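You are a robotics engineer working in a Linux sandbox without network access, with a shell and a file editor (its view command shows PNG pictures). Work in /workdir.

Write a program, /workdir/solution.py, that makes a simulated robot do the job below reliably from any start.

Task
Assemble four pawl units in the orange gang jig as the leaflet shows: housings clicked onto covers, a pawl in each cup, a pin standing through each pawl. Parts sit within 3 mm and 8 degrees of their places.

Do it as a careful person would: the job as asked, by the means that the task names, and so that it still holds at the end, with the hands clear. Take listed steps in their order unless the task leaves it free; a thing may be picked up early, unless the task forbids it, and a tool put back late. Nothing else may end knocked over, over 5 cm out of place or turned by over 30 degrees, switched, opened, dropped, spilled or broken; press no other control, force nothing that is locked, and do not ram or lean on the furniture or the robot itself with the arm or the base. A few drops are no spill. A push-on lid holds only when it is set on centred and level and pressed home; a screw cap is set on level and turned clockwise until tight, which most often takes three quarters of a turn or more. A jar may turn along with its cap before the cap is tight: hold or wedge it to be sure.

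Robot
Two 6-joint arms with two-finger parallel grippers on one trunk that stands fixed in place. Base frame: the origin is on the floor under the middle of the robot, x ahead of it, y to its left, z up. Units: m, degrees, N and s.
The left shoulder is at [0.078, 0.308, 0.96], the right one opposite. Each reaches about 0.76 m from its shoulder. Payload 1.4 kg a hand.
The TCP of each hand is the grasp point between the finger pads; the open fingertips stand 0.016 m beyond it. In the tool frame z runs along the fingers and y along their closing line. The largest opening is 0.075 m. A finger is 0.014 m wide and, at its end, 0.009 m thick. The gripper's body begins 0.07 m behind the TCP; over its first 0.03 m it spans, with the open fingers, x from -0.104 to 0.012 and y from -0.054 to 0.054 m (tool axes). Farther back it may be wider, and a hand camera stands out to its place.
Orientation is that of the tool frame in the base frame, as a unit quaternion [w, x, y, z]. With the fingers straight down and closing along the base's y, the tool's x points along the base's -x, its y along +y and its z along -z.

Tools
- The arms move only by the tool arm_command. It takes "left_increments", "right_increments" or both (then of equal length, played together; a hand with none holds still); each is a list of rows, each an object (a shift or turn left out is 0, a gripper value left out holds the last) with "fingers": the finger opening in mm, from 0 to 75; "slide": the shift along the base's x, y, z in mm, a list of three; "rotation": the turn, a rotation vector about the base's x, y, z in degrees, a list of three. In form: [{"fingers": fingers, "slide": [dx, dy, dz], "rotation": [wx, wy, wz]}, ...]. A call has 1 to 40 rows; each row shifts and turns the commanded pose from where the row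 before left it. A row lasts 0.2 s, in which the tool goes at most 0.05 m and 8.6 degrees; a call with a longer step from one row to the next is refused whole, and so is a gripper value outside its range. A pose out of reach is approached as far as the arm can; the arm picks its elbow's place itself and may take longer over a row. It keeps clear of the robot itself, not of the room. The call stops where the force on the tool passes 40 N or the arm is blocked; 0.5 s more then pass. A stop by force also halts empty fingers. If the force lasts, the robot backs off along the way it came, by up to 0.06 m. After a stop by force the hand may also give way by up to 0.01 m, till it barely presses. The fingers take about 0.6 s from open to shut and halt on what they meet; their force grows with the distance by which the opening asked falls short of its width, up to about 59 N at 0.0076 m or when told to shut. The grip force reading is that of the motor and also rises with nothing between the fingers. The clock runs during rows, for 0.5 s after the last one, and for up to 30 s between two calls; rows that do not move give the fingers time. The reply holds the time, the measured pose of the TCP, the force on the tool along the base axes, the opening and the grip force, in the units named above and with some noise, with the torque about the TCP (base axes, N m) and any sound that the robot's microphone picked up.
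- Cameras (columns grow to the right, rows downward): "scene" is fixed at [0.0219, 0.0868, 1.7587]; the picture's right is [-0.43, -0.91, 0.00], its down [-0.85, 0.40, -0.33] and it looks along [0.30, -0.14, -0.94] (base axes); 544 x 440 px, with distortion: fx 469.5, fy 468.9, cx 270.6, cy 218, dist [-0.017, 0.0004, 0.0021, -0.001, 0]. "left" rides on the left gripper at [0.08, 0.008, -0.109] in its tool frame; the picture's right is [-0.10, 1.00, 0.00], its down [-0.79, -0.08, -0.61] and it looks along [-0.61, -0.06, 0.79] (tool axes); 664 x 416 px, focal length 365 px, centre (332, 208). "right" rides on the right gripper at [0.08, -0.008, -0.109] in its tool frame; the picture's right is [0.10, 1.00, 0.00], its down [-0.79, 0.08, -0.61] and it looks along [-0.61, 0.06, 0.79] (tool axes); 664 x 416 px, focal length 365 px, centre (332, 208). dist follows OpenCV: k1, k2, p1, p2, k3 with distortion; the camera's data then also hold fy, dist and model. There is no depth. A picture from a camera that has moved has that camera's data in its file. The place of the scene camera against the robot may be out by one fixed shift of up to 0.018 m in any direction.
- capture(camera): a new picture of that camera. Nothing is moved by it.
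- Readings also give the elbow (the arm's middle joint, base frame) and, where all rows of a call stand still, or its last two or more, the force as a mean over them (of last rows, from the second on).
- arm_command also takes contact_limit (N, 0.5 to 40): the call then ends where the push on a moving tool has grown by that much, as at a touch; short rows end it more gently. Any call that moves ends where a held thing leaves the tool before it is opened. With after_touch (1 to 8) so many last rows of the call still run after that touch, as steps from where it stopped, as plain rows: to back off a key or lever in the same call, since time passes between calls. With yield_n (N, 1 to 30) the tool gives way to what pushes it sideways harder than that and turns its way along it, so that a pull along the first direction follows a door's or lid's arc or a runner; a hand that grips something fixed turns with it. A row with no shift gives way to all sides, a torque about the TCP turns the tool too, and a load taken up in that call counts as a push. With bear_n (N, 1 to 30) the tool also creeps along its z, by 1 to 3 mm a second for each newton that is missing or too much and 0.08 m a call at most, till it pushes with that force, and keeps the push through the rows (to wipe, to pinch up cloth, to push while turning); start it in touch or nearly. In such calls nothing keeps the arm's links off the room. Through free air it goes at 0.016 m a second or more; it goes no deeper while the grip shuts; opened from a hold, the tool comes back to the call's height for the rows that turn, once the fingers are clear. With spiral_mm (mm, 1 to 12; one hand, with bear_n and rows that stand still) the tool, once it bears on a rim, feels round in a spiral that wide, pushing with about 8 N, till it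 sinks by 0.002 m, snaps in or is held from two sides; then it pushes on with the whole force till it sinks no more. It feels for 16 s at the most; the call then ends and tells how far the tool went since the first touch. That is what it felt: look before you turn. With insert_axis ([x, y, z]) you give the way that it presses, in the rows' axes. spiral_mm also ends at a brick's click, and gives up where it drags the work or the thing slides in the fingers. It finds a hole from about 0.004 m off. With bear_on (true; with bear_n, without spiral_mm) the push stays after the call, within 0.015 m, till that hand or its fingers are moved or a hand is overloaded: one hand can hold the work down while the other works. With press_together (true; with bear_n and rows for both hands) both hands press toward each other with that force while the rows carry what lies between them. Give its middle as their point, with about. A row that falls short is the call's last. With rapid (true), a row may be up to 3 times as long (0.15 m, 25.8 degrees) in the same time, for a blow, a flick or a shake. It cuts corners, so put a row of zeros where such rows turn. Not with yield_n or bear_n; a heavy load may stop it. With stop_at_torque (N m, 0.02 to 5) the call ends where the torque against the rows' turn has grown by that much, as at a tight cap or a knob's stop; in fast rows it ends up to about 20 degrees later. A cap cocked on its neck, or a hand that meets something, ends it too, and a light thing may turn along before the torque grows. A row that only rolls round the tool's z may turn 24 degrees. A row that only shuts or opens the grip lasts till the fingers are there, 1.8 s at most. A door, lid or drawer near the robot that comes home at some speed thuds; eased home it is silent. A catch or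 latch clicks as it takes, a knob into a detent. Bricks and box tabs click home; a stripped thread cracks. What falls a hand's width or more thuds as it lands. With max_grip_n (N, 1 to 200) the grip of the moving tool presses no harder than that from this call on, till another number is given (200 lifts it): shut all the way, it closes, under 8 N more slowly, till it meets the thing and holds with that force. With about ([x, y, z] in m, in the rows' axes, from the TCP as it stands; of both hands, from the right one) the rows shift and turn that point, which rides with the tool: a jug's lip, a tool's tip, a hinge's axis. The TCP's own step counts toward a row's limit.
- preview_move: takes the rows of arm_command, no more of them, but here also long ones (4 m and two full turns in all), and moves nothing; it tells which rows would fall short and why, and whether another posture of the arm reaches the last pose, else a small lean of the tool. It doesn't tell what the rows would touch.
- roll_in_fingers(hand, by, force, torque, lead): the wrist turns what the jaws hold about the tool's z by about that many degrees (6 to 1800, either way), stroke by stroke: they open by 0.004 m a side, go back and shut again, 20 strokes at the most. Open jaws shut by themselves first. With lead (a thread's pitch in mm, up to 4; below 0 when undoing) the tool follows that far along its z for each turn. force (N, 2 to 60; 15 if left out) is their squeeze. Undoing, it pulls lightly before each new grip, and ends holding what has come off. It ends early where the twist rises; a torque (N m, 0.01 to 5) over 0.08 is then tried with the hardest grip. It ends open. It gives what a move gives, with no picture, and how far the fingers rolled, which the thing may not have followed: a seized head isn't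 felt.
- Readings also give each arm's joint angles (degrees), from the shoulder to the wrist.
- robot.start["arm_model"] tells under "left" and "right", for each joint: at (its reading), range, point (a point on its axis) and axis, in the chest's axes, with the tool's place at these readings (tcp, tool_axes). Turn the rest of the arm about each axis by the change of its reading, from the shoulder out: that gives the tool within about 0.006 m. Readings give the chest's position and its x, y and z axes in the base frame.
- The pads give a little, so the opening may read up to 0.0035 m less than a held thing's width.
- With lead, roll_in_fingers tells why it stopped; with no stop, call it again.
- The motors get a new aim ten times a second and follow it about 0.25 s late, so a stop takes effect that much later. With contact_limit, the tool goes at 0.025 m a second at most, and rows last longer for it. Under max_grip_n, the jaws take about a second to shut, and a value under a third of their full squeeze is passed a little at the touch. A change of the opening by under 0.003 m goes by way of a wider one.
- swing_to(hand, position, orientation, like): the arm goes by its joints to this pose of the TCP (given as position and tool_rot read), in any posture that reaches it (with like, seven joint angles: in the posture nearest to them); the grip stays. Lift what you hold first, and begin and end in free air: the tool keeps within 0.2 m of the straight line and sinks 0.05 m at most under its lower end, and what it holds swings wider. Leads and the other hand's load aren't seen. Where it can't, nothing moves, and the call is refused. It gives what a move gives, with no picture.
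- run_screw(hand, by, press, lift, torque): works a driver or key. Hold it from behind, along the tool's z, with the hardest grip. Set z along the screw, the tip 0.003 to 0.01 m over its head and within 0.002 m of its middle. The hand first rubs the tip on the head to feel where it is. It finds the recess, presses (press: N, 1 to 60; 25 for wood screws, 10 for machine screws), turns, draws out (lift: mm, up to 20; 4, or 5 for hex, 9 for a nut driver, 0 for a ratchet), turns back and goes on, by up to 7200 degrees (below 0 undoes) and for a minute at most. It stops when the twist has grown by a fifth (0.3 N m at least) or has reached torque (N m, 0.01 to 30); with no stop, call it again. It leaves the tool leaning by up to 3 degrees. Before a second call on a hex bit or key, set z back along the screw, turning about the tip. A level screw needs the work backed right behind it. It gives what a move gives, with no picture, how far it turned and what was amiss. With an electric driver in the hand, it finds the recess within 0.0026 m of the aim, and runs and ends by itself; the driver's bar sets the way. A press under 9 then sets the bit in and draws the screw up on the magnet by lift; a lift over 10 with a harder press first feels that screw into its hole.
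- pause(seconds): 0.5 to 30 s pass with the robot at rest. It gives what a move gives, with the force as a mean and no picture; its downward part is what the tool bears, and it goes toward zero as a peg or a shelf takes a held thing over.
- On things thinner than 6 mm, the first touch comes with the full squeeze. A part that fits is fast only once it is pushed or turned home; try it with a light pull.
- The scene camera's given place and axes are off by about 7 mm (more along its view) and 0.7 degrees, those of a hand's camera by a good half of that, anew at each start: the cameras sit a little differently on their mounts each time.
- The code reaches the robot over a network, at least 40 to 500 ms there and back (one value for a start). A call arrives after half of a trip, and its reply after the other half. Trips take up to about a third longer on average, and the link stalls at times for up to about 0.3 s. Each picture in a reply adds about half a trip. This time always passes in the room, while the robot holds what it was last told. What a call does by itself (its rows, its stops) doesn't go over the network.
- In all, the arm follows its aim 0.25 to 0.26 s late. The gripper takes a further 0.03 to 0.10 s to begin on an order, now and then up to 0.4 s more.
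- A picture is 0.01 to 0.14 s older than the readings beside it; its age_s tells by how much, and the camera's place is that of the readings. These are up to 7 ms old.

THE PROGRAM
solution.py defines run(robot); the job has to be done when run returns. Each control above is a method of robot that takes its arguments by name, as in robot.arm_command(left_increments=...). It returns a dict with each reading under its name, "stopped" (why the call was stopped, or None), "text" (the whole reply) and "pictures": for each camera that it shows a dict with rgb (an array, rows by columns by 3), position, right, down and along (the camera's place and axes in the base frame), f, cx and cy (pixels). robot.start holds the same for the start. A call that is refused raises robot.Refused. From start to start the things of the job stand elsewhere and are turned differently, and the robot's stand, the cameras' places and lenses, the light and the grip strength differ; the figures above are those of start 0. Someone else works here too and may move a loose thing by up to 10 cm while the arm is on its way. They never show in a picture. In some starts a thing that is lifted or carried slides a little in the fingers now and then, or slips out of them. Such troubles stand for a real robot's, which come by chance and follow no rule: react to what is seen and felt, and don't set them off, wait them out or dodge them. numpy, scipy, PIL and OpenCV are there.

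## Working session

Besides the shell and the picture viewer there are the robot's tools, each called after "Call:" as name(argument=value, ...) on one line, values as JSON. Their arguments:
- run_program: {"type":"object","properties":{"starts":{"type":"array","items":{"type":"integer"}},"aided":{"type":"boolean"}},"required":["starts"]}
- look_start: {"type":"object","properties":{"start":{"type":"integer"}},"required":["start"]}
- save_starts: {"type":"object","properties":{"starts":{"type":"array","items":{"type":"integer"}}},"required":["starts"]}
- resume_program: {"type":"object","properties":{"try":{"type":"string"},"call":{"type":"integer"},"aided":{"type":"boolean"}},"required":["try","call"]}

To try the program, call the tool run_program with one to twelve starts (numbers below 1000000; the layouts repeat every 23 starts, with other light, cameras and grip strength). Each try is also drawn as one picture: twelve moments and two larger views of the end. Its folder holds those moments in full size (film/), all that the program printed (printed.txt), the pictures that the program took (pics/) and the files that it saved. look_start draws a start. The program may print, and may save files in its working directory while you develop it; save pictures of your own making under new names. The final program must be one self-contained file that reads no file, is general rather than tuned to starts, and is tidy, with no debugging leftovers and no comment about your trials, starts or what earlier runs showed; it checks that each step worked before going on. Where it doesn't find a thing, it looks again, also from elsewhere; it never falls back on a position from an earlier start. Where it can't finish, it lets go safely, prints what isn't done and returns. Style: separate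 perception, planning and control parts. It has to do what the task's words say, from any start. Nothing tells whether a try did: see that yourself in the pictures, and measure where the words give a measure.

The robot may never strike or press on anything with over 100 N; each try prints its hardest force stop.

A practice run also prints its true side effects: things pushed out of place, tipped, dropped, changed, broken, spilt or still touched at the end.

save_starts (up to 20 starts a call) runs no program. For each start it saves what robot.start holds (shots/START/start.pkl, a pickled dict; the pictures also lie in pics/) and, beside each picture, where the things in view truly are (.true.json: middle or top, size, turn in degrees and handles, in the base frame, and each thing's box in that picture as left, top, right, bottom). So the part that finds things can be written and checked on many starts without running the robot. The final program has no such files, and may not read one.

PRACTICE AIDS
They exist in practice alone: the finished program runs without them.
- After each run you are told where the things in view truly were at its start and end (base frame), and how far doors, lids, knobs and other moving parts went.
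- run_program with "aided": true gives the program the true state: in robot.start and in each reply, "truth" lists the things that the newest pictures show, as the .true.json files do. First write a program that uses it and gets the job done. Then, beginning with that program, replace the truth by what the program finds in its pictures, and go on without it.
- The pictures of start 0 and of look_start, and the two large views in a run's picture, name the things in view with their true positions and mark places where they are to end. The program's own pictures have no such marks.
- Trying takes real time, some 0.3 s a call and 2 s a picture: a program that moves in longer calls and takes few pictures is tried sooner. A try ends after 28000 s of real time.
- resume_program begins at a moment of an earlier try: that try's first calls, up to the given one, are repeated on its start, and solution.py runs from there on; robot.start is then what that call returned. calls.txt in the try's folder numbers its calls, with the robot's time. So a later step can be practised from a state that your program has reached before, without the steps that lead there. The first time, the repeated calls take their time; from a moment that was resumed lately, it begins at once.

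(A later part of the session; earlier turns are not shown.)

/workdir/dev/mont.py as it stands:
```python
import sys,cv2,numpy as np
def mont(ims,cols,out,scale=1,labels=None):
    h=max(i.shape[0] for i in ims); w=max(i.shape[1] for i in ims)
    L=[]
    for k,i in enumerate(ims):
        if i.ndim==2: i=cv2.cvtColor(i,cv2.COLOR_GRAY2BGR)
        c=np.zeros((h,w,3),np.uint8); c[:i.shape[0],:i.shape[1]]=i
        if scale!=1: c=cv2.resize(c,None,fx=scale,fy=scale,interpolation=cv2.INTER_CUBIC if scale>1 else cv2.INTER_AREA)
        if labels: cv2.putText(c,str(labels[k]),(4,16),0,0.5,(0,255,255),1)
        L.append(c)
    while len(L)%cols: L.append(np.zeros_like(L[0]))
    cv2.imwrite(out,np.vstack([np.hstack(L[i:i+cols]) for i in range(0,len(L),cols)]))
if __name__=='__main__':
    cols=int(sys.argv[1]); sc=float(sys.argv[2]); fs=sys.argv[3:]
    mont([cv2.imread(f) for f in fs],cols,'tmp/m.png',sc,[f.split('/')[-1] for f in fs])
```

View /workdir/tmp/m.png

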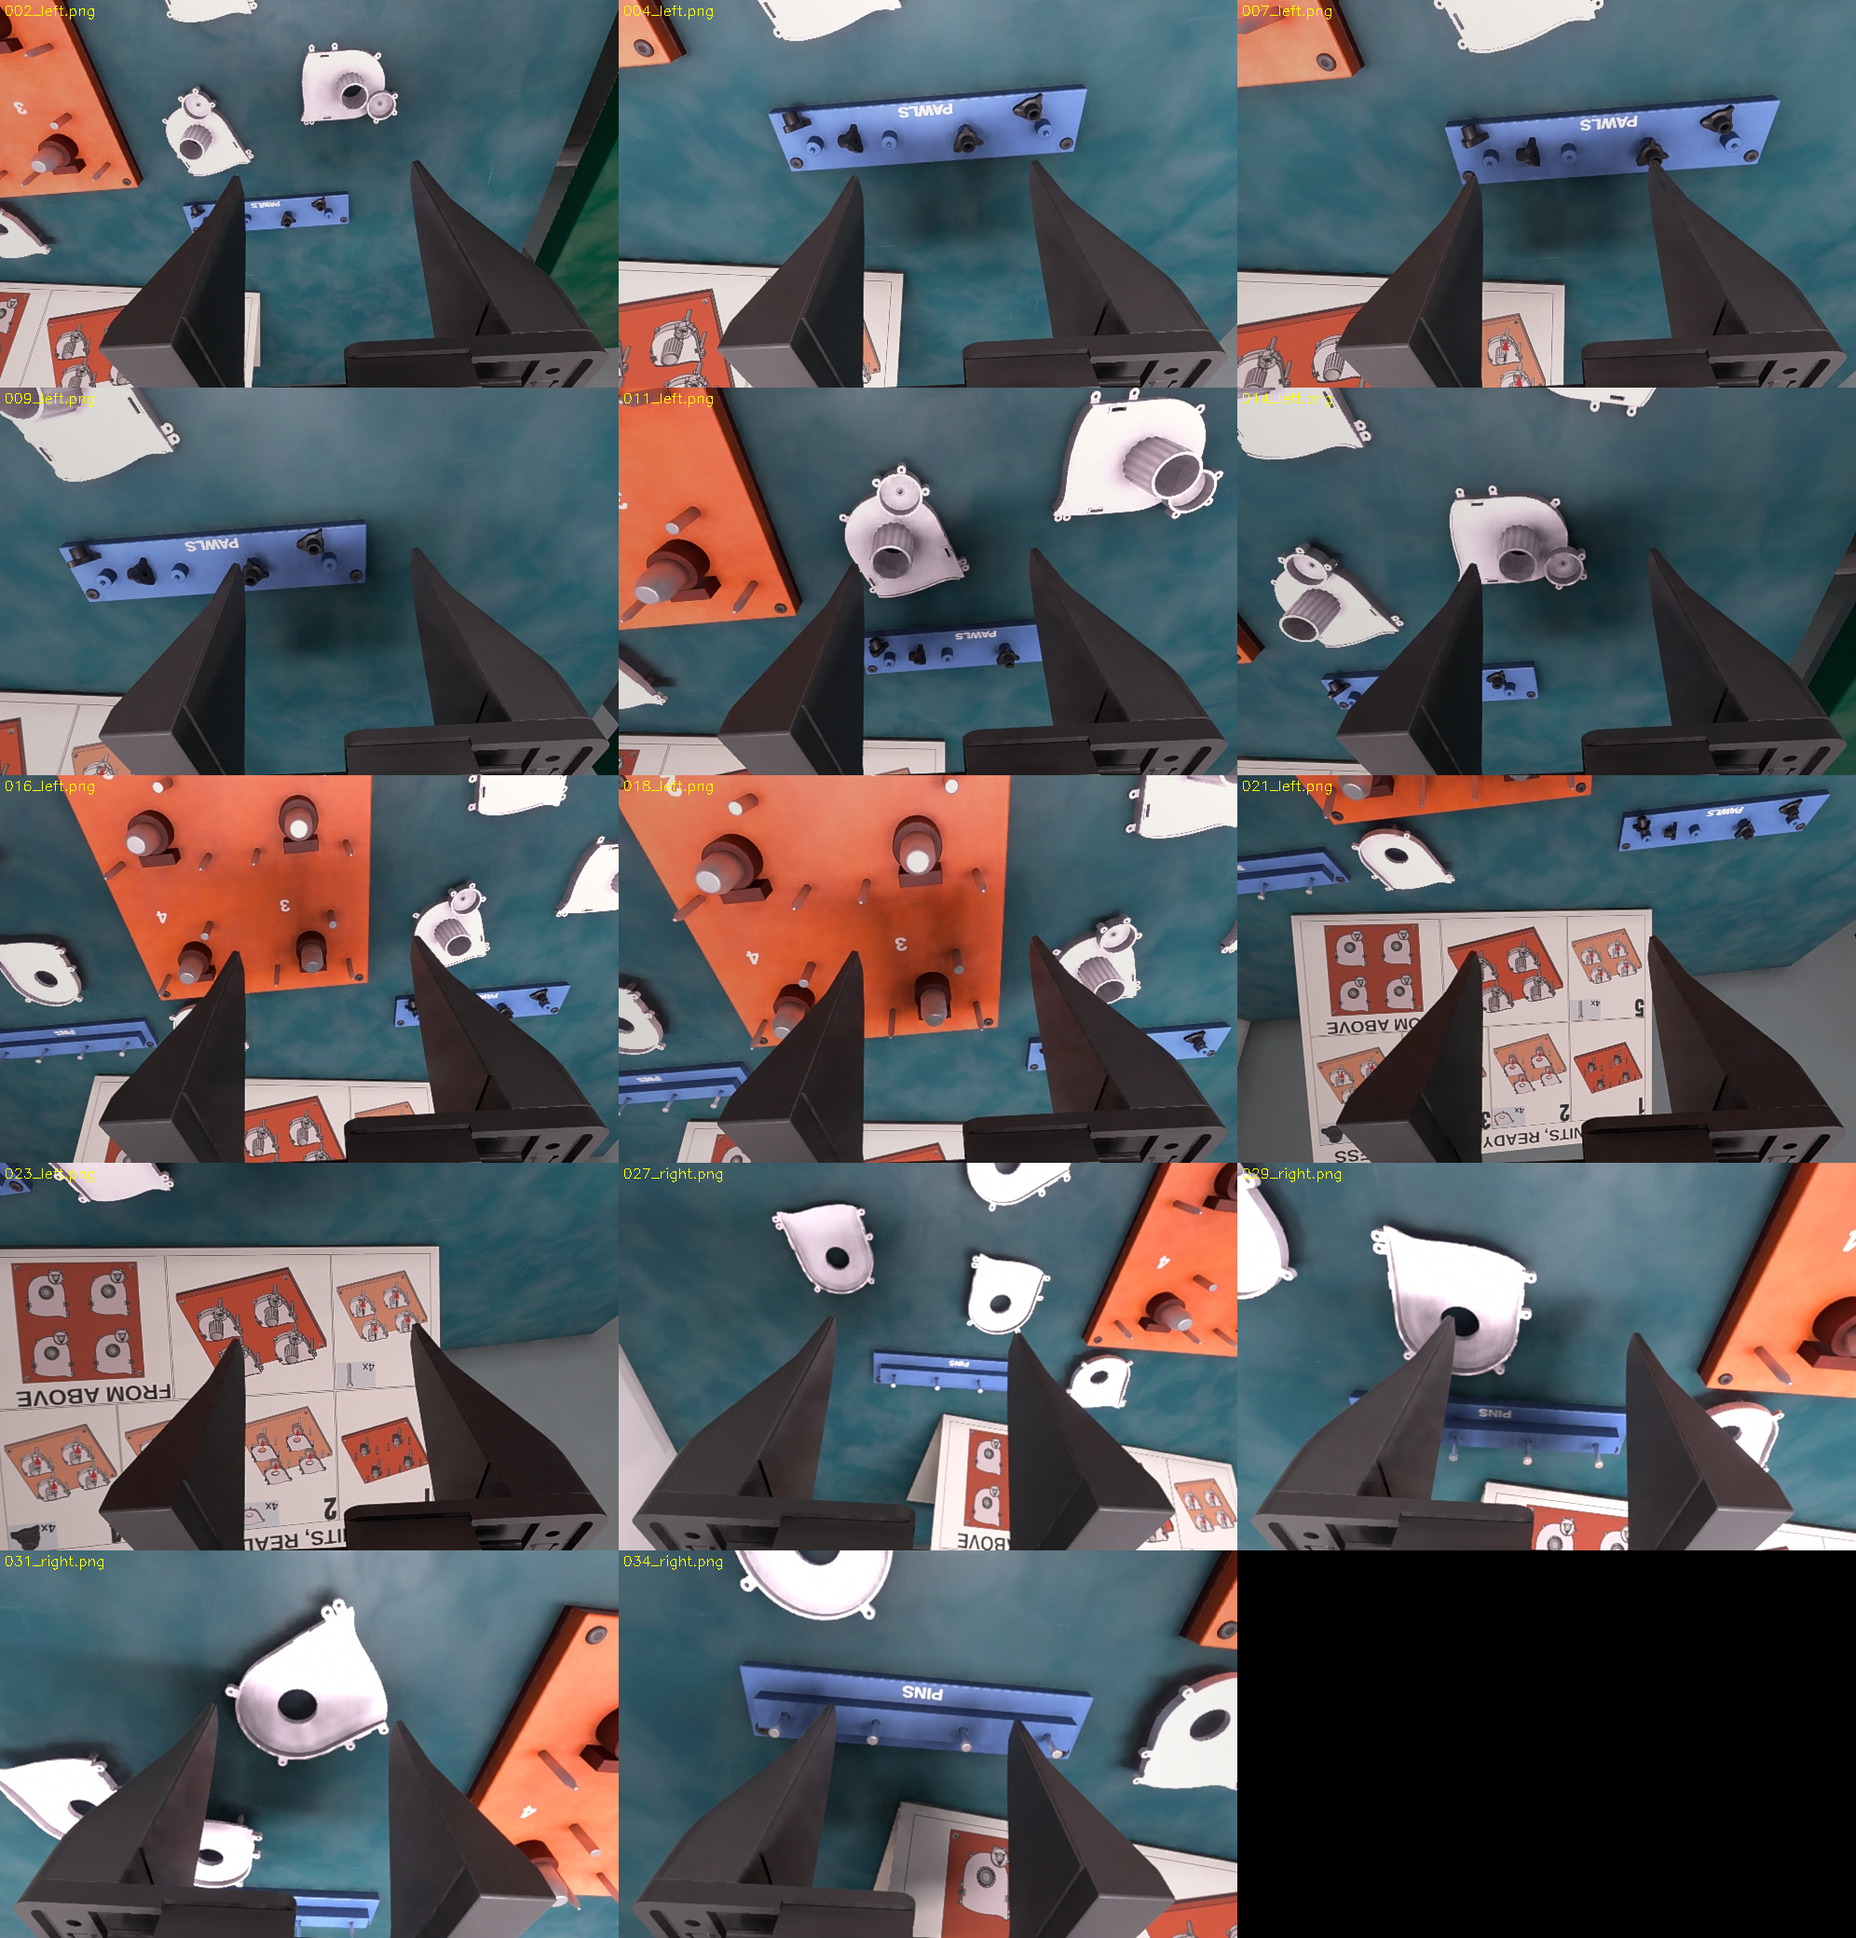

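```bash
cd /workdir; python3 -c "
import cv2,numpy as np
P='runs/004_start0/pics/'
a=cv2.imread(P+'023_left.png')[80:416,0:480][::-1,::-1]
cv2.imwrite('tmp/a.png',cv2.resize(a,None,fx=3.5,fy=3.5,interpolation=cv2.INTER_CUBIC))
a=cv2.imread(P+'007_left.png')[90:210,210:600][::-1,::-1]
b=cv2.imread(P+'009_left.png')[130:250,30:420][::-1,::-1]
c=np.vstack([a,b]); c=(255*(c/255.)**0.6).astype(np.uint8)
cv2.imwrite('tmp/b.png',cv2.resize(c,None,fx=4.5,fy=4.5,interpolation=cv2.INTER_CUBIC))
"; cat runs/004_start0/pics/007_left.json
```

```text
{"position": [0.4499, 0.1686, 0.9087], "right": [0.1008, 0.9949, -0.0051], "down": [0.7745, -0.0752, 0.6281], "along": [0.6246, -0.0672, -0.7781], "f": 364.9, "cx": 332.0, "cy": 208.0, "age_s": 0.084}
```

View /workdir/tmp/a.png

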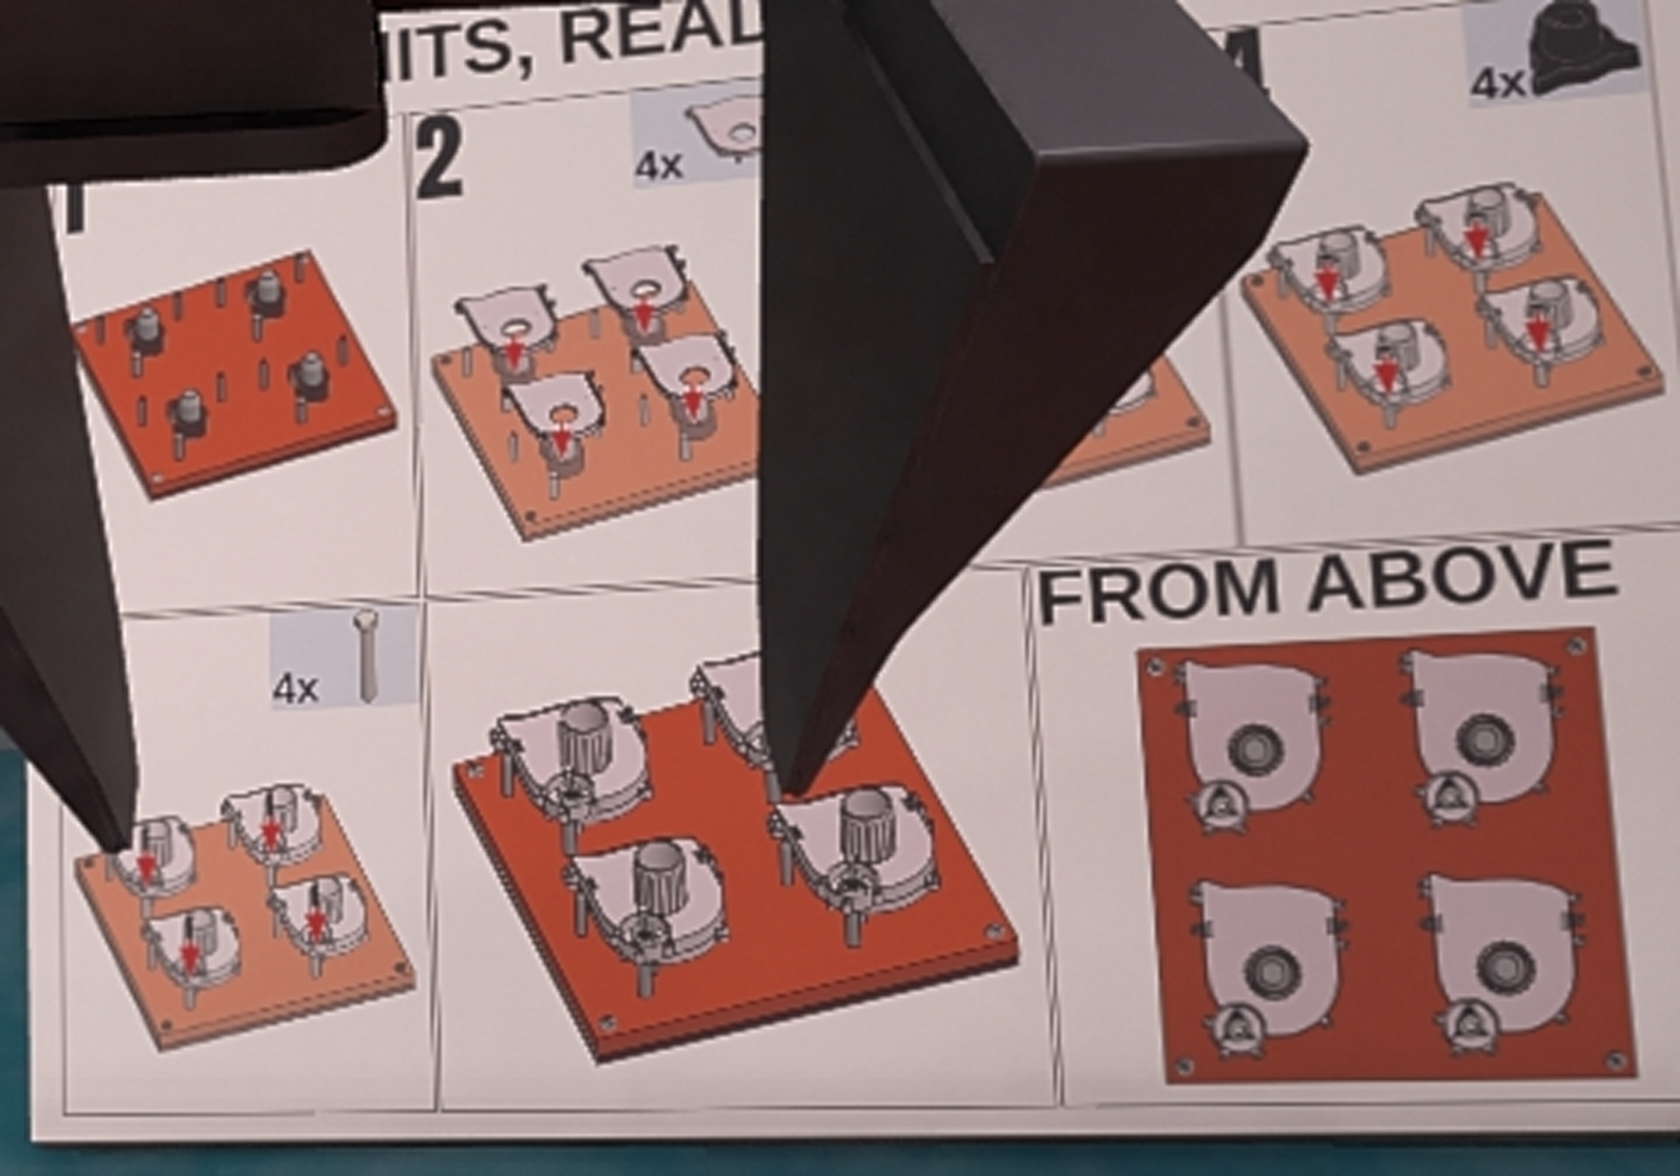

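View /workdir/tmp/b.png

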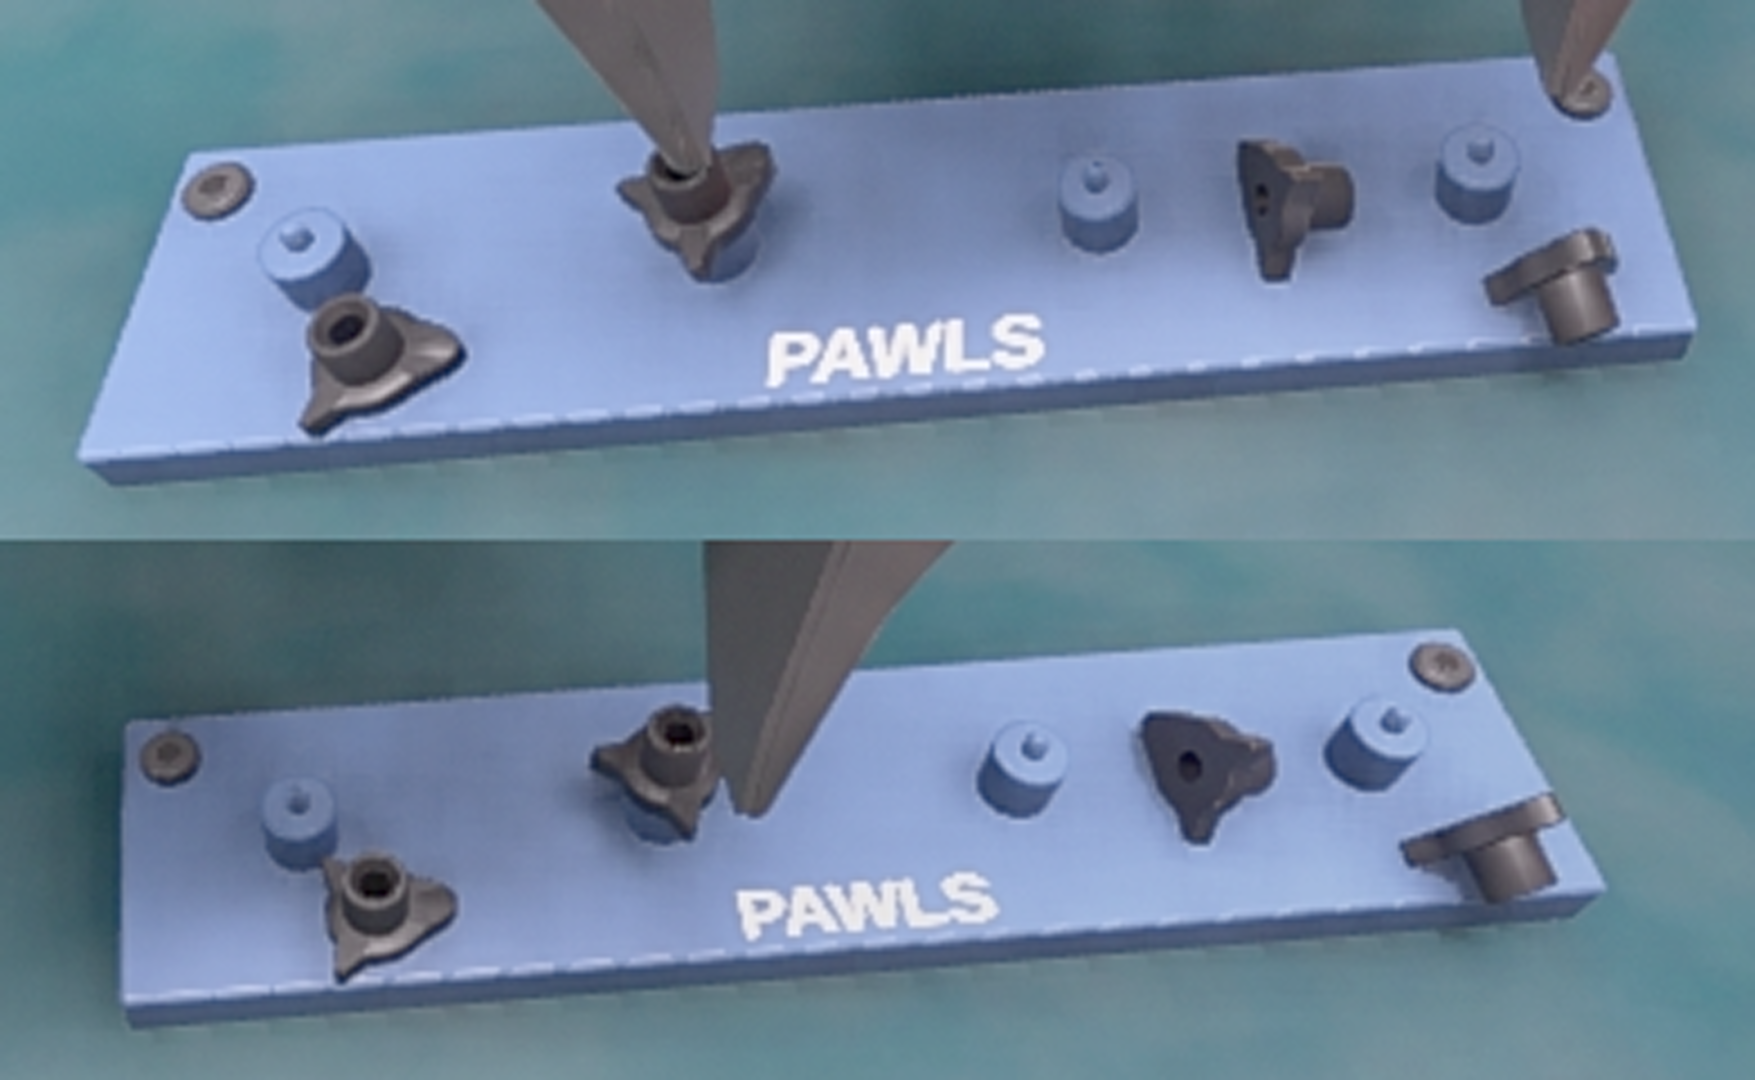

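```bash
cd /workdir; cat > dev/kin.py <<'E'
import numpy as np
from scipy.spatial.transform import Rotation as Rot
def expR(w):
    t=np.linalg.norm(w)
    if t<1e-12: return np.eye(3)
    k=w/t; K=np.array([[0,-k[2],k[1]],[k[2],0,-k[0]],[-k[1],k[0],0]])
    return np.eye(3)+np.sin(t)*K+(1-np.cos(t))*K@K
class Kin:
    def __init__(s,start,side):
        m=start['arm_model'][side]; s.idx=[i for i,a in enumerate(m['axis']) if np.linalg.norm(a)>0.5]
        C=np.array(start['chest axes']).T; c=np.array(start['chest position'])
        s.at=np.radians(np.array(m['at'])[s.idx]); s.lim=np.radians(np.array(m['range'])[s.idx])
        s.pt=np.array(m['point'])[s.idx]@C.T+c; s.ax=np.array(m['axis'])[s.idx]@C.T; s.ax/=np.linalg.norm(s.ax,axis=1)[:,None]
        s.p0=C@np.array(m['tcp'])+c; s.R0=C@np.array(m['tool_axes']).T
        u,_,v=np.linalg.svd(s.R0); s.R0=u@v
    def fk(s,q):
        R=np.eye(3); t=np.zeros(3); A=[];P=[]
        for i in range(6):
            A.append(R@s.ax[i]); P.append(R@s.pt[i]+t)
            E=expR(s.ax[i]*(q[i]-s.at[i])); t=t+R@(s.pt[i]-E@s.pt[i]); R=R@E
        p=R@s.p0+t; A=np.array(A);P=np.array(P)
        J=np.vstack([np.cross(A,p-P).T,A.T])
        return p,R@s.R0,J,P,A
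    def ik(s,p,R,q=None):
        q=s.at.copy() if q is None else q.copy()
        for it in range(100):
            p1,R1,J,_,_=s.fk(q); e=np.r_[p-p1,Rot.from_matrix(R@R1.T).as_rotvec()]
            if np.linalg.norm(e)<1e-5: break
            d=J.T@np.linalg.solve(J@J.T+1e-5*np.eye(6),e); q+=d*min(1,0.3/np.abs(d).max())
        return q,np.linalg.norm(e)
E
cat > tmp/t2.py <<'E'
import sys; sys.path.insert(0,'dev')
from kin import *; import pickle
np.set_printoptions(precision=1,suppress=True,linewidth=150)
st=pickle.load(open('shots/0/start.pkl','rb')); K=Kin(st,'left')
D=np.diag([-1.,1,-1])
for p in [(.3988,.25,.923),(.54,.19,.83),(.54,.14,.79),(.54,.23,.79),(.6,.12,.77),(.6,.12,.9),(.7,.3,.77),(.77,.28,.78),(.25,.12,.78),(.3,0,.8),(.45,-.1,.8),(.45,-.1,.9),(.3,.3,1.05),(.45,.3,1.05)]:
    q,e=K.ik(np.array(p),D); print(p,np.degrees(q),e)
print(np.round(K.fk(np.radians([7.4,26,85.6,68.4,90,7.5]))[0],4).tolist())
E
python3 tmp/t2.py
```

```text
(0.3988, 0.25, 0.923) [ 7.4 26.  85.4 68.5 90.   7.4] 4.1198218747081e-06
(0.54, 0.19, 0.83) [11.8 75.1 19.5 85.4 90.  11.8] 0.013297065942428578
(0.54, 0.14, 0.79) [17.  76.3 26.3 77.4 90.  17. ] 0.016585049908248793
(0.54, 0.23, 0.79) [ 7.6 76.2 25.8 78.  90.   7.6] 7.433122272379414e-06
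(0.6, 0.12, 0.77) [17.1 80.7 22.9 76.4 90.  17.1] 0.07801615250865757
(0.6, 0.12, 0.9) [17.1 74.9  9.8 95.2 90.  17.1] 0.10483240384861846
(0.7, 0.3, 0.77) [-0.  88.5  7.7 83.7 90.  -0. ] 0.15170014621819936
(0.77, 0.28, 0.78) [ 1.4 89.5  4.8 85.7 90.   1.4] 0.22137580918149974
(0.25, 0.12, 0.78) [ 37.6  22.7 127.7  29.6  90.   37.6] 2.970157819317554e-06
(0.3, 0, 0.8) [46.6 40.5 91.8 47.7 90.  46.6] 6.202132677602493e-07
(0.45, -0.1, 0.8) [42.7 80.6 16.5 82.8 90.  42.7] 0.06331129950184097
(0.45, -0.1, 0.9) [42.7 75.6  7.2 97.1 90.  42.7] 0.08373214601457298
(0.3, 0.3, 1.05) [-0.   4.5 83.8 91.7 90.  -0. ] 2.5775545823068396e-08
(0.45, 0.3, 1.05) [ -0.   59.3  -2.4 123.1  90.   -0. ] 0.01333891665891575
[0.3985, 0.2501, 0.9225]
```

```bash
cd /workdir; python3 - <<'E'
import sys; sys.path.insert(0,'dev')
from mont import *; import pickle
ims=[];lab=[]
for s in [1,2,3,5,6,8,9,12,13,15,17,20]:
    d=pickle.load(open(f'shots/{s}/start.pkl','rb'))
    for c in ['left','right']:
        ims.append(d['pictures'][c]['rgb'][:,:,::-1]); lab.append(f'{s}{c}')
mont(ims,4,'tmp/m.png',0.66,lab)
E
```

```text
(no output)
```

View /workdir/tmp/m.png

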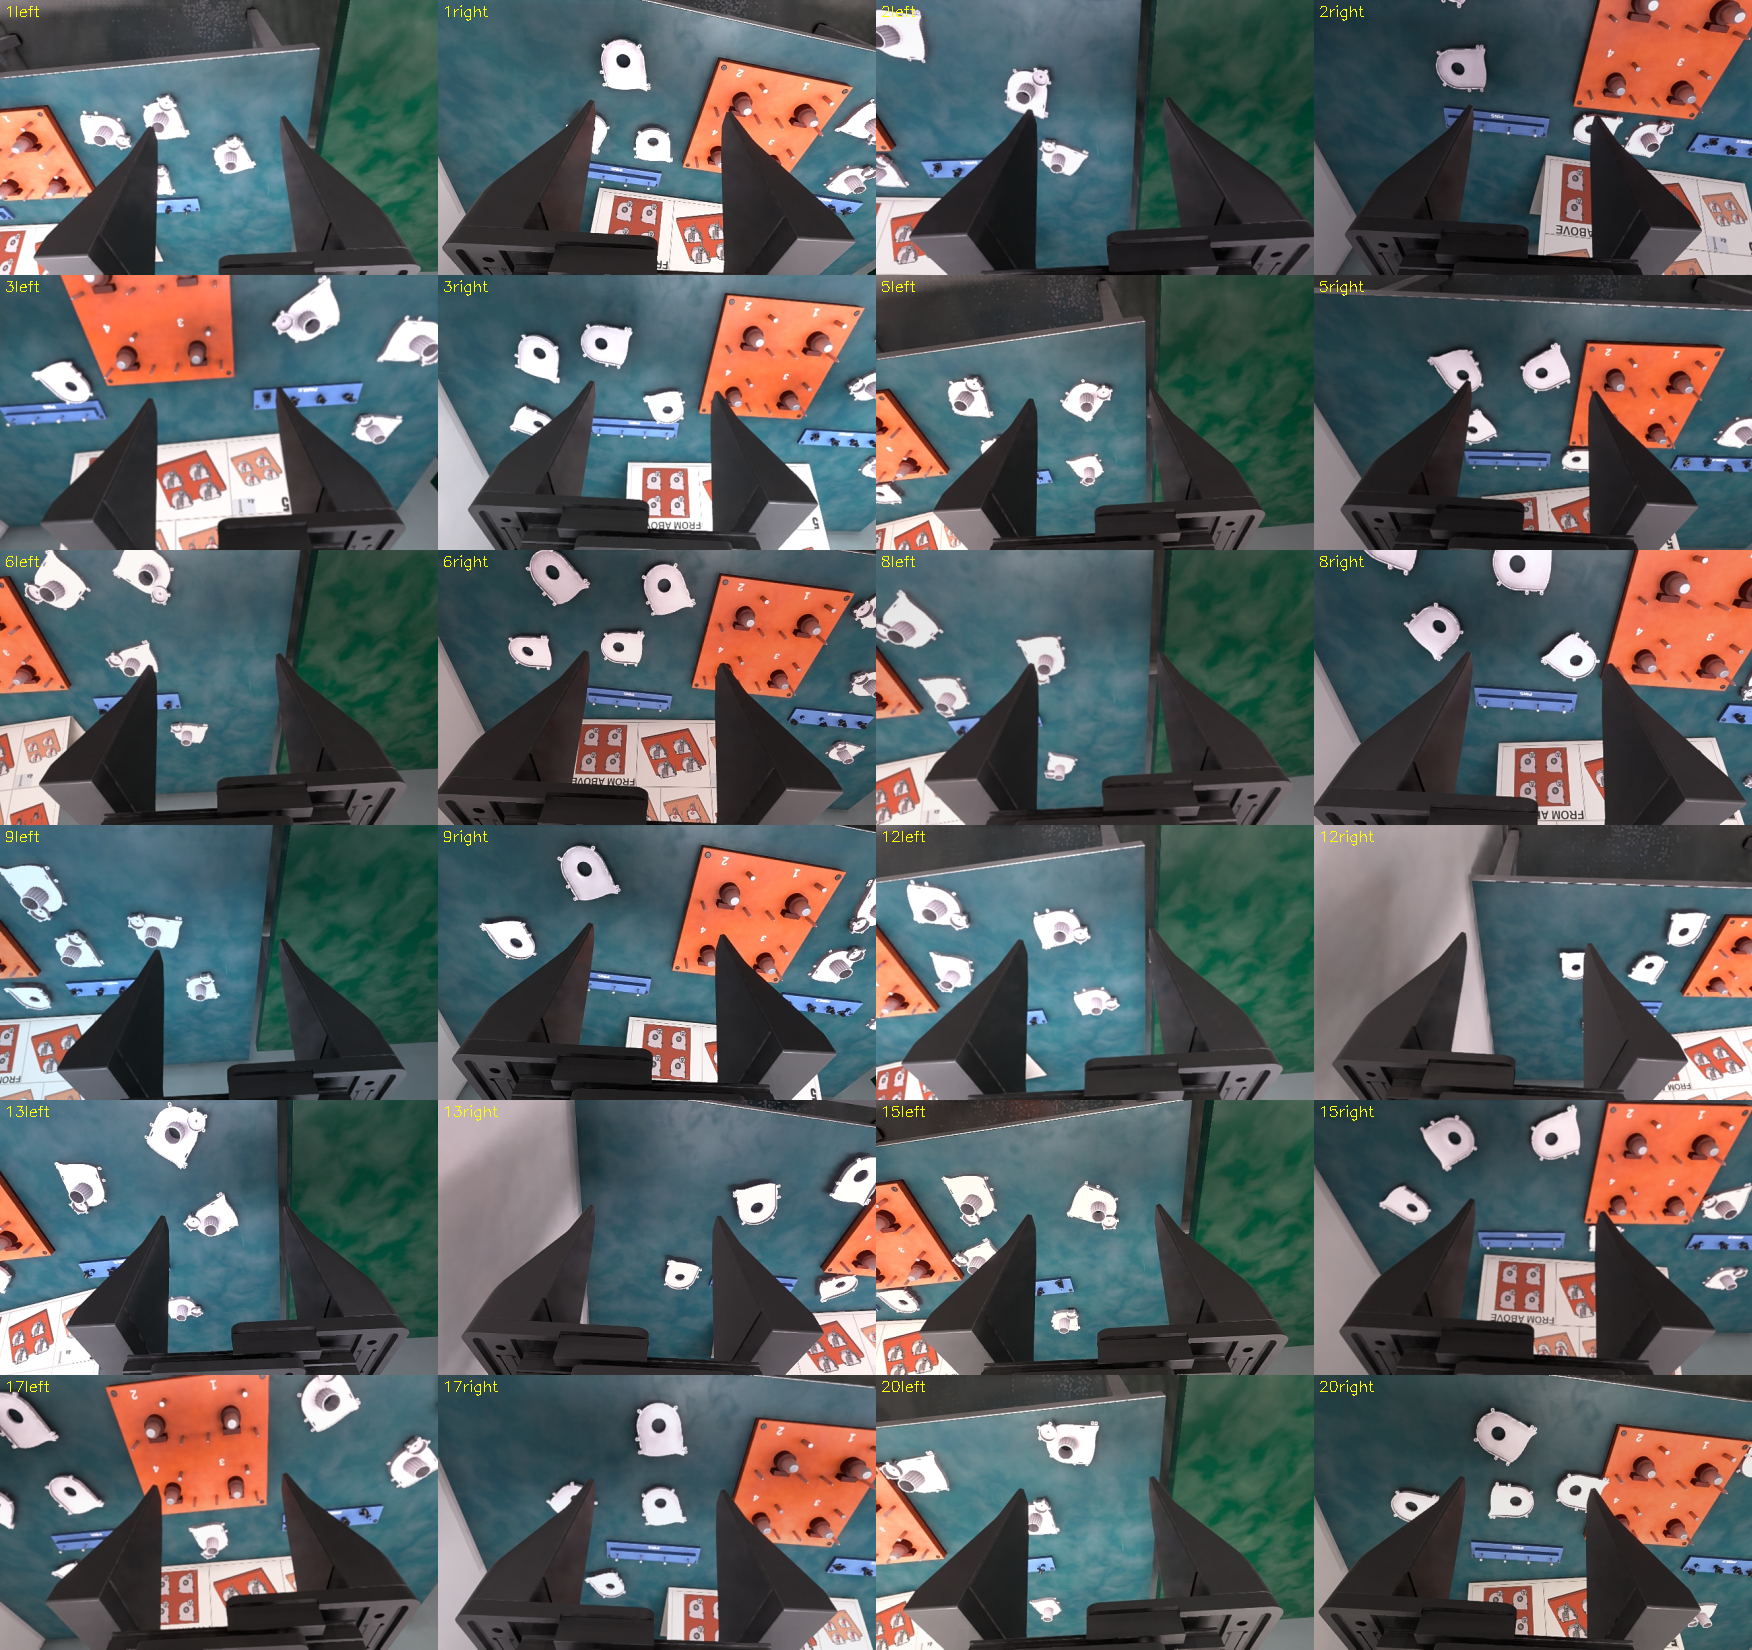

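```bash
cd /workdir; cat > tmp/t3.py <<'E'
import pickle,cv2,numpy as np
def back(p,uv,z):
    x=(uv[:,0]-p['cx'])/p['f'];y=(uv[:,1]-p['cy'])/p.get('fy',p['f'])
    d=np.outer(x,p['right'])+np.outer(y,p['down'])+p['along']
    return p['position']+d*((z-p['position'][2])/d[:,2])[:,None]
for s in range(23):
    d=pickle.load(open(f'shots/{s}/start.pkl','rb')); p=d['pictures']['scene']
    im=p['rgb'].astype(int); m=((im[...,0]>1.6*im[...,1])&(im[...,0]>120)&(im[...,0]>1.8*im[...,2])).astype(np.uint8)
    n,l,st,c=cv2.connectedComponentsWithStats(m)
    out=[]
    for i in range(1,n):
        if st[i,4]<300: continue
        v,u=np.nonzero(l==i); P=back(p,np.c_[u,v].astype(float),0.755)
        r=cv2.minAreaRect((P[:,:2]*1000).astype(np.float32))
        if r[0][0]<560: out.append((np.round(r[0]).tolist(),np.round(r[1]).tolist(),round((r[2]+45)%90-45)))
    print(s,out)
E
python3 tmp/t3.py
```

```text
0 [([395.0, -32.0], [206.0, 204.0], 0)]
1 [([444.0, 61.0], [205.0, 208.0], 0)]
2 [([338.0, -40.0], [201.0, 205.0], 0)]
3 [([343.0, 109.0], [205.0, 203.0], 0)]
4 [([392.0, 58.0], [244.0, 214.0], 0)]
5 [([440.0, 23.0], [205.0, 209.0], 0)]
6 [([398.0, 2.0], [206.0, 215.0], 1)]
7 [([416.0, -15.0], [213.0, 218.0], 1)]
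8 [([420.0, -101.0], [212.0, 138.0], 1)]
9 [([398.0, 77.0], [204.0, 105.0], 1)]
10 [([377.0, 16.0], [204.0, 205.0], 0)]
11 [([344.0, 71.0], [212.0, 209.0], 0)]
12 [([458.0, -48.0], [210.0, 206.0], 0)]
13 [([334.0, -19.0], [201.0, 204.0], 1)]
14 [([404.0, -71.0], [220.0, 237.0], 0)]
15 [([401.0, 67.0], [209.0, 205.0], 0)]
16 [([393.0, -55.0], [210.0, 213.0], 0)]
17 [([377.0, 75.0], [201.0, 203.0], 0)]
18 [([380.0, 157.0], [207.0, 204.0], 1)]
19 [([392.0, 64.0], [205.0, 210.0], 1)]
20 [([383.0, -65.0], [102.0, 213.0], -30)]
21 [([399.0, -16.0], [213.0, 213.0], 0)]
22 [([355.0, -44.0], [207.0, 183.0], 0)]
```

```bash
cd /workdir; cat > dev/base1.py <<'E'
import pickle, time
def q2R(q): return Rot.from_quat([q[1],q[2],q[3],q[0]]).as_matrix()
DOWN=np.diag([-1.,1.,-1.])
def rz(d): return Rot.from_euler('z',d,degrees=True).as_matrix()
def ry(d): return Rot.from_euler('y',d,degrees=True).as_matrix()
def rx(d): return Rot.from_euler('x',d,degrees=True).as_matrix()
def ori(yaw,tilt,roll=0): return rz(yaw)@ry(-tilt)@rx(roll)@DOWN
LOG=[]
class Arm:
    def __init__(s,robot,side):
        s.r=robot; s.side=side; s.last=robot.start; s.K=Kin(robot.start,side)
        s.cp=s.p.copy(); s.cR=s.R.copy()
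        pic=robot.start['pictures'][side]
        s.Rc=s.R.T@np.c_[pic['right'],pic['down'],pic['along']]; s.pc=s.R.T@(pic['position']-s.p)
    @property
    def p(s): return np.array(s.last[s.side+'_position'])
    @property
    def R(s): return q2R(s.last[s.side+'_tool_rot'])
    def cmd(s,rows,**k):
        s.last=s.r.arm_command(**{s.side+'_increments':rows},**k)
        return s.last
    def ok(s,p,R):
        b=s.K.pt[0]; az=np.arctan2(p[1]-b[1],p[0]-b[0])*s.K.ax[0][2]
        yaw=np.arctan2(-R[1,0],-R[0,0])*s.K.ax[0][2]
        q,e=s.K.ik(np.array(p),R,np.array([az,0.7,1.3,1.1,1.57,az-yaw]))
        m=np.radians([3,3,14,4,4,4])
        return e<1e-4 and np.all(q>s.K.lim[:,0]+m) and np.all(q<s.K.lim[:,1]-m)
    def go(s,p,R=None,fingers=None,step=0.04,**k):
        R=s.cR if R is None else R
        if np.linalg.norm(s.p-s.cp)>0.008 or Rot.from_matrix(s.R@s.cR.T).magnitude()>0.04: s.cp=s.p; s.cR=s.R
        d=np.array(p)-s.cp; w=Rot.from_matrix(R@s.cR.T).as_rotvec(degrees=True)
        n=max(1,int(np.ceil(max(np.linalg.norm(d)/step,np.linalg.norm(w)/8))))
        rows=[{'slide':list(d/n*1000),'rotation':list(w/n)} for i in range(n)]+[{}]
        if fingers is not None: rows[0]['fingers']=fingers
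        s.cmd(rows,**k); s.cp=np.array(p,float); s.cR=R
        e=(s.p-s.cp)*1000
        print(s.side,'cmd',np.round(s.cp,4),'err mm',np.round(e,1),'rot',np.round(Rot.from_matrix(s.R@R.T).as_rotvec(degrees=True),2),'F',s.last[s.side+'_wrist_force'],'t',s.last['time'],s.last['stopped'])
        if np.linalg.norm(e)>8: print(s.last['text'])
        return s.last
    def shot(s,tag=''):
        r=s.r.capture(camera=s.side)
        LOG.append(dict(tag=tag,side=s.side,pic=r['pictures'][s.side],truth=r.get('truth'),read={k:v for k,v in s.last.items() if k not in('pictures','truth')})); return r
    def view(s,target,yaw,tilt,roll,dist,uv=(0,-0.2),tag='',zmin=0.80):
        R=ori(yaw,tilt,roll); d=s.Rc@np.array([uv[0],uv[1],1]); d/=np.linalg.norm(d)
        for k in range(30):
            p=np.array(target)-R@(s.pc+d*dist)
            pts=np.array([[0,.045,.016],[0,-.045,.016],[-.104,.055,-.07],[-.104,-.055,-.07],[.1,.025,-.1],[.1,-.025,-.1]])@R.T+p
            if pts[:,2].min()>zmin: break
            dist+=0.005
        if not s.ok(p,R) or pts[:,0].min()<0.2 or np.any((pts[:,0]>0.6+(pts[:,2]-0.74)*0.5)&(np.abs(pts[:,1]+0.06)<0.25)):
            print('skip',tag,yaw,tilt,roll,dist); return
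        if np.linalg.norm(p-s.cp)>0.05 or Rot.from_matrix(R@s.cR.T).magnitude()>0.3:
            mid=(p+s.cp)/2; mid[2]=max(mid[2],0.84)
            s.go(mid,Rot.from_rotvec(Rot.from_matrix(R@s.cR.T).as_rotvec()/2).as_matrix()@s.cR)
        s.go(p,R); s.shot(tag)
def save():
    pickle.dump(LOG,open('log.pkl','wb'))
E
cat > dev/e2.py <<'E'
def run(robot):
    L=Arm(robot,'left'); R=Arm(robot,'right')
    J=(0.395,-0.04,0.76)
    L.go([0.35,0.2,0.92],DOWN)
    for yaw,tilt,roll,d in [(0,0,0,.3),(-30,0,0,.3),(-60,0,0,.28),(-90,0,0,.28),(-120,0,0,.26),(-90,25,0,.26),(-60,25,0,.26),(-30,30,0,.25),(-30,-10,20,.28),(0,0,-25,.28),(0,-15,0,.26),(30,-10,-10,.26),(55,0,-20,.26)]:
        L.view(J,yaw,tilt,roll,d,tag='jig')
    S=(0.35,0.01,0.77)
    for yaw,tilt,roll,d in [(50,0,0,.13),(10,0,0,.13),(-30,-20,0,.13),(-30,30,0,.13),(-80,0,0,.13),(-130,0,0,.13)]:
        L.view(S,yaw,tilt,roll,d,uv=(0,-0.25),tag='station',zmin=0.815)
    H=(0.412,0.278,0.755)
    for yaw,tilt,roll,d in [(-100,0,0,.12),(-100,30,0,.12),(-50,0,0,.12),(-50,35,0,.12),(0,40,0,.12),(0,0,0,.12),(0,-18,0,.12),(50,0,0,.12),(50,35,0,.12),(100,0,0,.12),(100,30,0,.12)]:
        L.view(H,yaw,tilt,roll,d,uv=(0,-0.25),tag='housing',zmin=0.785)
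    H=(0.314,0.172,0.755)
    for yaw,tilt,roll,d in [(70,0,0,.12),(70,30,0,.12),(0,-20,0,.12),(-70,-20,0,.12),(-120,0,0,.12),(-120,30,0,.12)]:
        L.view(H,yaw,tilt,roll,d,uv=(0,-0.25),tag='housing2',zmin=0.785)
    P=(0.545,0.188,0.755)
    for yaw,tilt,roll,d in [(-90,0,-10,.17),(-50,10,0,.17),(0,10,0,.17),(0,30,0,.17),(50,10,10,.17),(90,0,15,.17)]:
        L.view(P,yaw,tilt,roll,d,tag='pawls',zmin=0.785)
    for P in [(0.54,0.23,0.755),(0.54,0.135,0.755)]:
      for yaw,tilt,roll,d in [(70,10,15,.1),(0,20,0,.1),(0,35,0,.1),(-70,10,-15,.1)]:
        L.view(P,yaw,tilt,roll,d,uv=(0,-0.35),tag='pawl',zmin=0.778)
    L.go([0.45,0.25,0.9],DOWN); L.go([0.3,0.42,0.95],DOWN)
    R.go([0.35,-0.3,0.92],DOWN)
    for yaw,tilt,roll,d in [(0,0,0,.3),(30,0,0,.3),(60,0,0,.28),(90,0,0,.28),(120,0,0,.26),(90,25,0,.26),(60,25,0,.26),(30,30,0,.25),(30,-10,-20,.28),(0,0,25,.28),(0,-15,0,.26),(-30,-10,10,.26),(-55,0,20,.26)]:
        R.view(J,yaw,tilt,roll,d,tag='jig')
    for H in [(0.339,-0.24,0.752),(0.42,-0.37,0.752)]:
      for yaw,tilt,roll,d in [(-100,0,0,.12),(-100,35,0,.12),(-50,0,0,.12),(0,42,0,.12),(0,-18,0,.12),(50,0,0,.12),(100,0,0,.12),(100,35,0,.12)]:
        R.view(H,yaw,tilt,roll,d,uv=(0,-0.25),tag='cover',zmin=0.772)
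    P=(0.545,-0.25,0.76)
    for yaw,tilt,roll,d in [(-90,0,-10,.17),(-50,10,0,.17),(0,10,0,.15),(0,35,0,.12),(50,10,10,.17),(90,0,15,.17)]:
        R.view(P,yaw,tilt,roll,d,tag='pins',zmin=0.783)
    R.go([0.5,-0.2,0.88],ori(20,30))
    for y,z in [(-0.2,0.86),(-0.17,0.84)]:
        R.go([0.62,y,z],ori(5,40)); R.shot('leaflet')
    R.go([0.66,-0.2,0.95],ori(5,50)); R.shot('leaflet')
    save()
E
cat dev/kin.py dev/base1.py dev/e2.py > solution.py
```

```text
(no output)
```

Call:
run_program(starts=[0], aided=true)

```text
start 0: the program ran to its end; ended at 247 s after 201 calls; force stops 0; side effects: none; picture: runs/005_start0/film.png
truly, at the start (base frame, m): small cover middle [0.42, -0.37, 0.75], turned -161.0 degrees; hub pawl middle [0.533, 0.246, 0.753], turned -87.0 degrees; small cover middle [0.339, -0.24, 0.75], turned 128.0 degrees; hub pawl middle [0.546, 0.21, 0.761], turned -50.0 degrees; small cover middle [0.448, -0.225, 0.75], turned 179.0 degrees; hub pawl middle [0.545, 0.145, 0.753], turned 13.0 degrees; small cover middle [0.539, -0.098, 0.75], turned 11.0 degrees; hub pawl middle [0.527, 0.117, 0.755], turned -167.0 degrees; small housing middle [0.314, 0.172, 0.757], turned 9.0 degrees; small housing middle [0.309, 0.324, 0.757], turned 79.0 degrees; small housing middle [0.448, 0.142, 0.757], turned 19.0 degrees; small housing middle [0.412, 0.278, 0.757], turned -90.0 degrees
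truly, at the end (base frame, m): small cover middle [0.42, -0.37, 0.75], turned -161.0 degrees; hub pawl middle [0.533, 0.246, 0.753], turned -87.0 degrees; small cover middle [0.339, -0.24, 0.75], turned 128.0 degrees; hub pawl middle [0.546, 0.21, 0.761], turned -50.0 degrees; small cover middle [0.448, -0.225, 0.75], turned 179.0 degrees; hub pawl middle [0.545, 0.145, 0.753], turned 13.0 degrees; small cover middle [0.539, -0.098, 0.75], turned 11.0 degrees; hub pawl middle [0.527, 0.117, 0.755], turned -167.0 degrees; small housing middle [0.313, 0.249, 0.757], turned 7.0 degrees; small housing middle [0.309, 0.324, 0.757], turned 79.0 degrees; small housing middle [0.448, 0.142, 0.757], turned 19.0 degrees; small housing middle [0.412, 0.278, 0.757], turned -90.0 degrees; leaflet middle [0.738, -0.064, 0.873], turned -99.0 degrees
 [ 0.4226 -0.3555  0.84  ] err mm [ 3.  -1.5 -1.2] rot [-0.23  0.11 -0.11] F [1.7, -0.2, 0.2] t 219.6 None
right cmd [ 0.4159 -0.3543  0.7894] err mm [ 1.8 -1.1  3.1] rot [-0.19 -0.59 -0.02] F [-0.3, -0.8, 2.0] t 221.3 None
skip cover 100 35 0 0.15000000000000002
skip pins -90 0 -10 0.17500000000000002
right cmd [ 0.4797 -0.3011  0.84  ] err mm [ 0.8 -0.8  0.8] rot [ 0.28 -0.18  0.42] F [-1.8, 0.6, 1.6] t 224.8 None
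right cmd [ 0.5435 -0.2478  0.8033] err mm [ 2.8 -2.8  2.8] rot [ 0.38 -0.15  0.45] F [-0.8, -0.2, -1.0] t 227.8 None
right cmd [ 0.5444 -0.2487  0.84  ] err mm [ 0.4 -2.5 -4.5] rot [ 0.1   0.46 -0.15] F [0.6, -0.1, 0.4] t 229.9 None
right cmd [ 0.5453 -0.2496  0.7993] err mm [ 1.7 -3.4  1.5] rot [-0.07 -0.44 -0.47] F [-5.4, -0.6, 0.5] t 231.6 None
right cmd [ 0.5348 -0.2497  0.84  ] err mm [ 0.3 -1.7 -1.7] rot [0.34 0.49 0.07] F [2.2, 0.9, 0.3] t 233.4 None
right cmd [ 0.5243 -0.2498  0.7981] err mm [ 0.1 -2.5 -5.2] rot [ 0.07  0.67 -0.22] F [2.1, 0.2, -0.2] t 234.7 None
right cmd [ 0.536  -0.2546  0.84  ] err mm [-1.2 -1.4  1. ] rot [-0.   -0.46  0.15] F [-2.0, 0.2, -0.4] t 236.9 None
right cmd [ 0.5478 -0.2595  0.8066] err mm [-4.6 -3.1 -2.9] rot [-0.33  1.13 -0.03] F [-2.7, -0.1, -1.4] t 238.7 None
skip pins 90 0 15 0.18000000000000002
right cmd [ 0.5  -0.2   0.88] err mm [-1.1 -4.  -3.1] rot [-0.13  0.66  0.51] F [1.4, -1.2, 1.4] t 241.1 None
right cmd [ 0.62 -0.2   0.86] err mm [-1.4  0.   1.9] rot [-0.05  0.08  0.84] F [-2.8, -0.8, -0.3] t 242.8 None
right cmd [ 0.62 -0.17  0.84] err mm [-0.8 -3.7  0. ] rot [-0.17  0.44  0.44] F [-2.0, -0.7, 0.9] t 244.3 None
right cmd [ 0.66 -0.2   0.95] err mm [-0.1 -3.6 -9.1] rot [-0.15  0.76  0.13] F [-1.6, 0.4, -0.8] t 246.4 None
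time: 246.4
left_position: [0.2984, 0.4202, 0.9486]
left_tool_rot: [-0.002, -0.001, 1.0, 0.004]
left_wrist_force: [0.5, -0.2, 0.4]
left_wrist_torque: [0.06, 0.02, 0.04]
left_width: 0.0749
left_grasp_force: 0.0
left_joint angles: [-22.8, 8.0, 0.0, 103.2, 68.8, 90.5, -22.7]
left_elbow: [0.1125, 0.325, 1.2217]
right_position: [0.6599, -0.2036, 0.9409]
right_tool_rot: [0.416, -0.041, 0.908, 0.018]
right_wrist_force: [-1.6, 0.4, -0.8]
right_wrist_torque: [0.0, -0.02, -0.03]
right_width: 0.0749
right_grasp_force: 0.1
right_joint angles: [9.9, 43.9, 0.0, 64.1, 22.8, 93.7, 3.1]
right_elbow: [0.2582, -0.2646, 1.1508]
right joints allow a turn about the tool's z of: [110.0, -120.0]
chest position: [0.0, -0.0001, 0.9599]
chest axes: [[1.0, 0.0, 0.0], [0.0, 1.0, 0.0], [0.0, 0.0, 1.0]]
```

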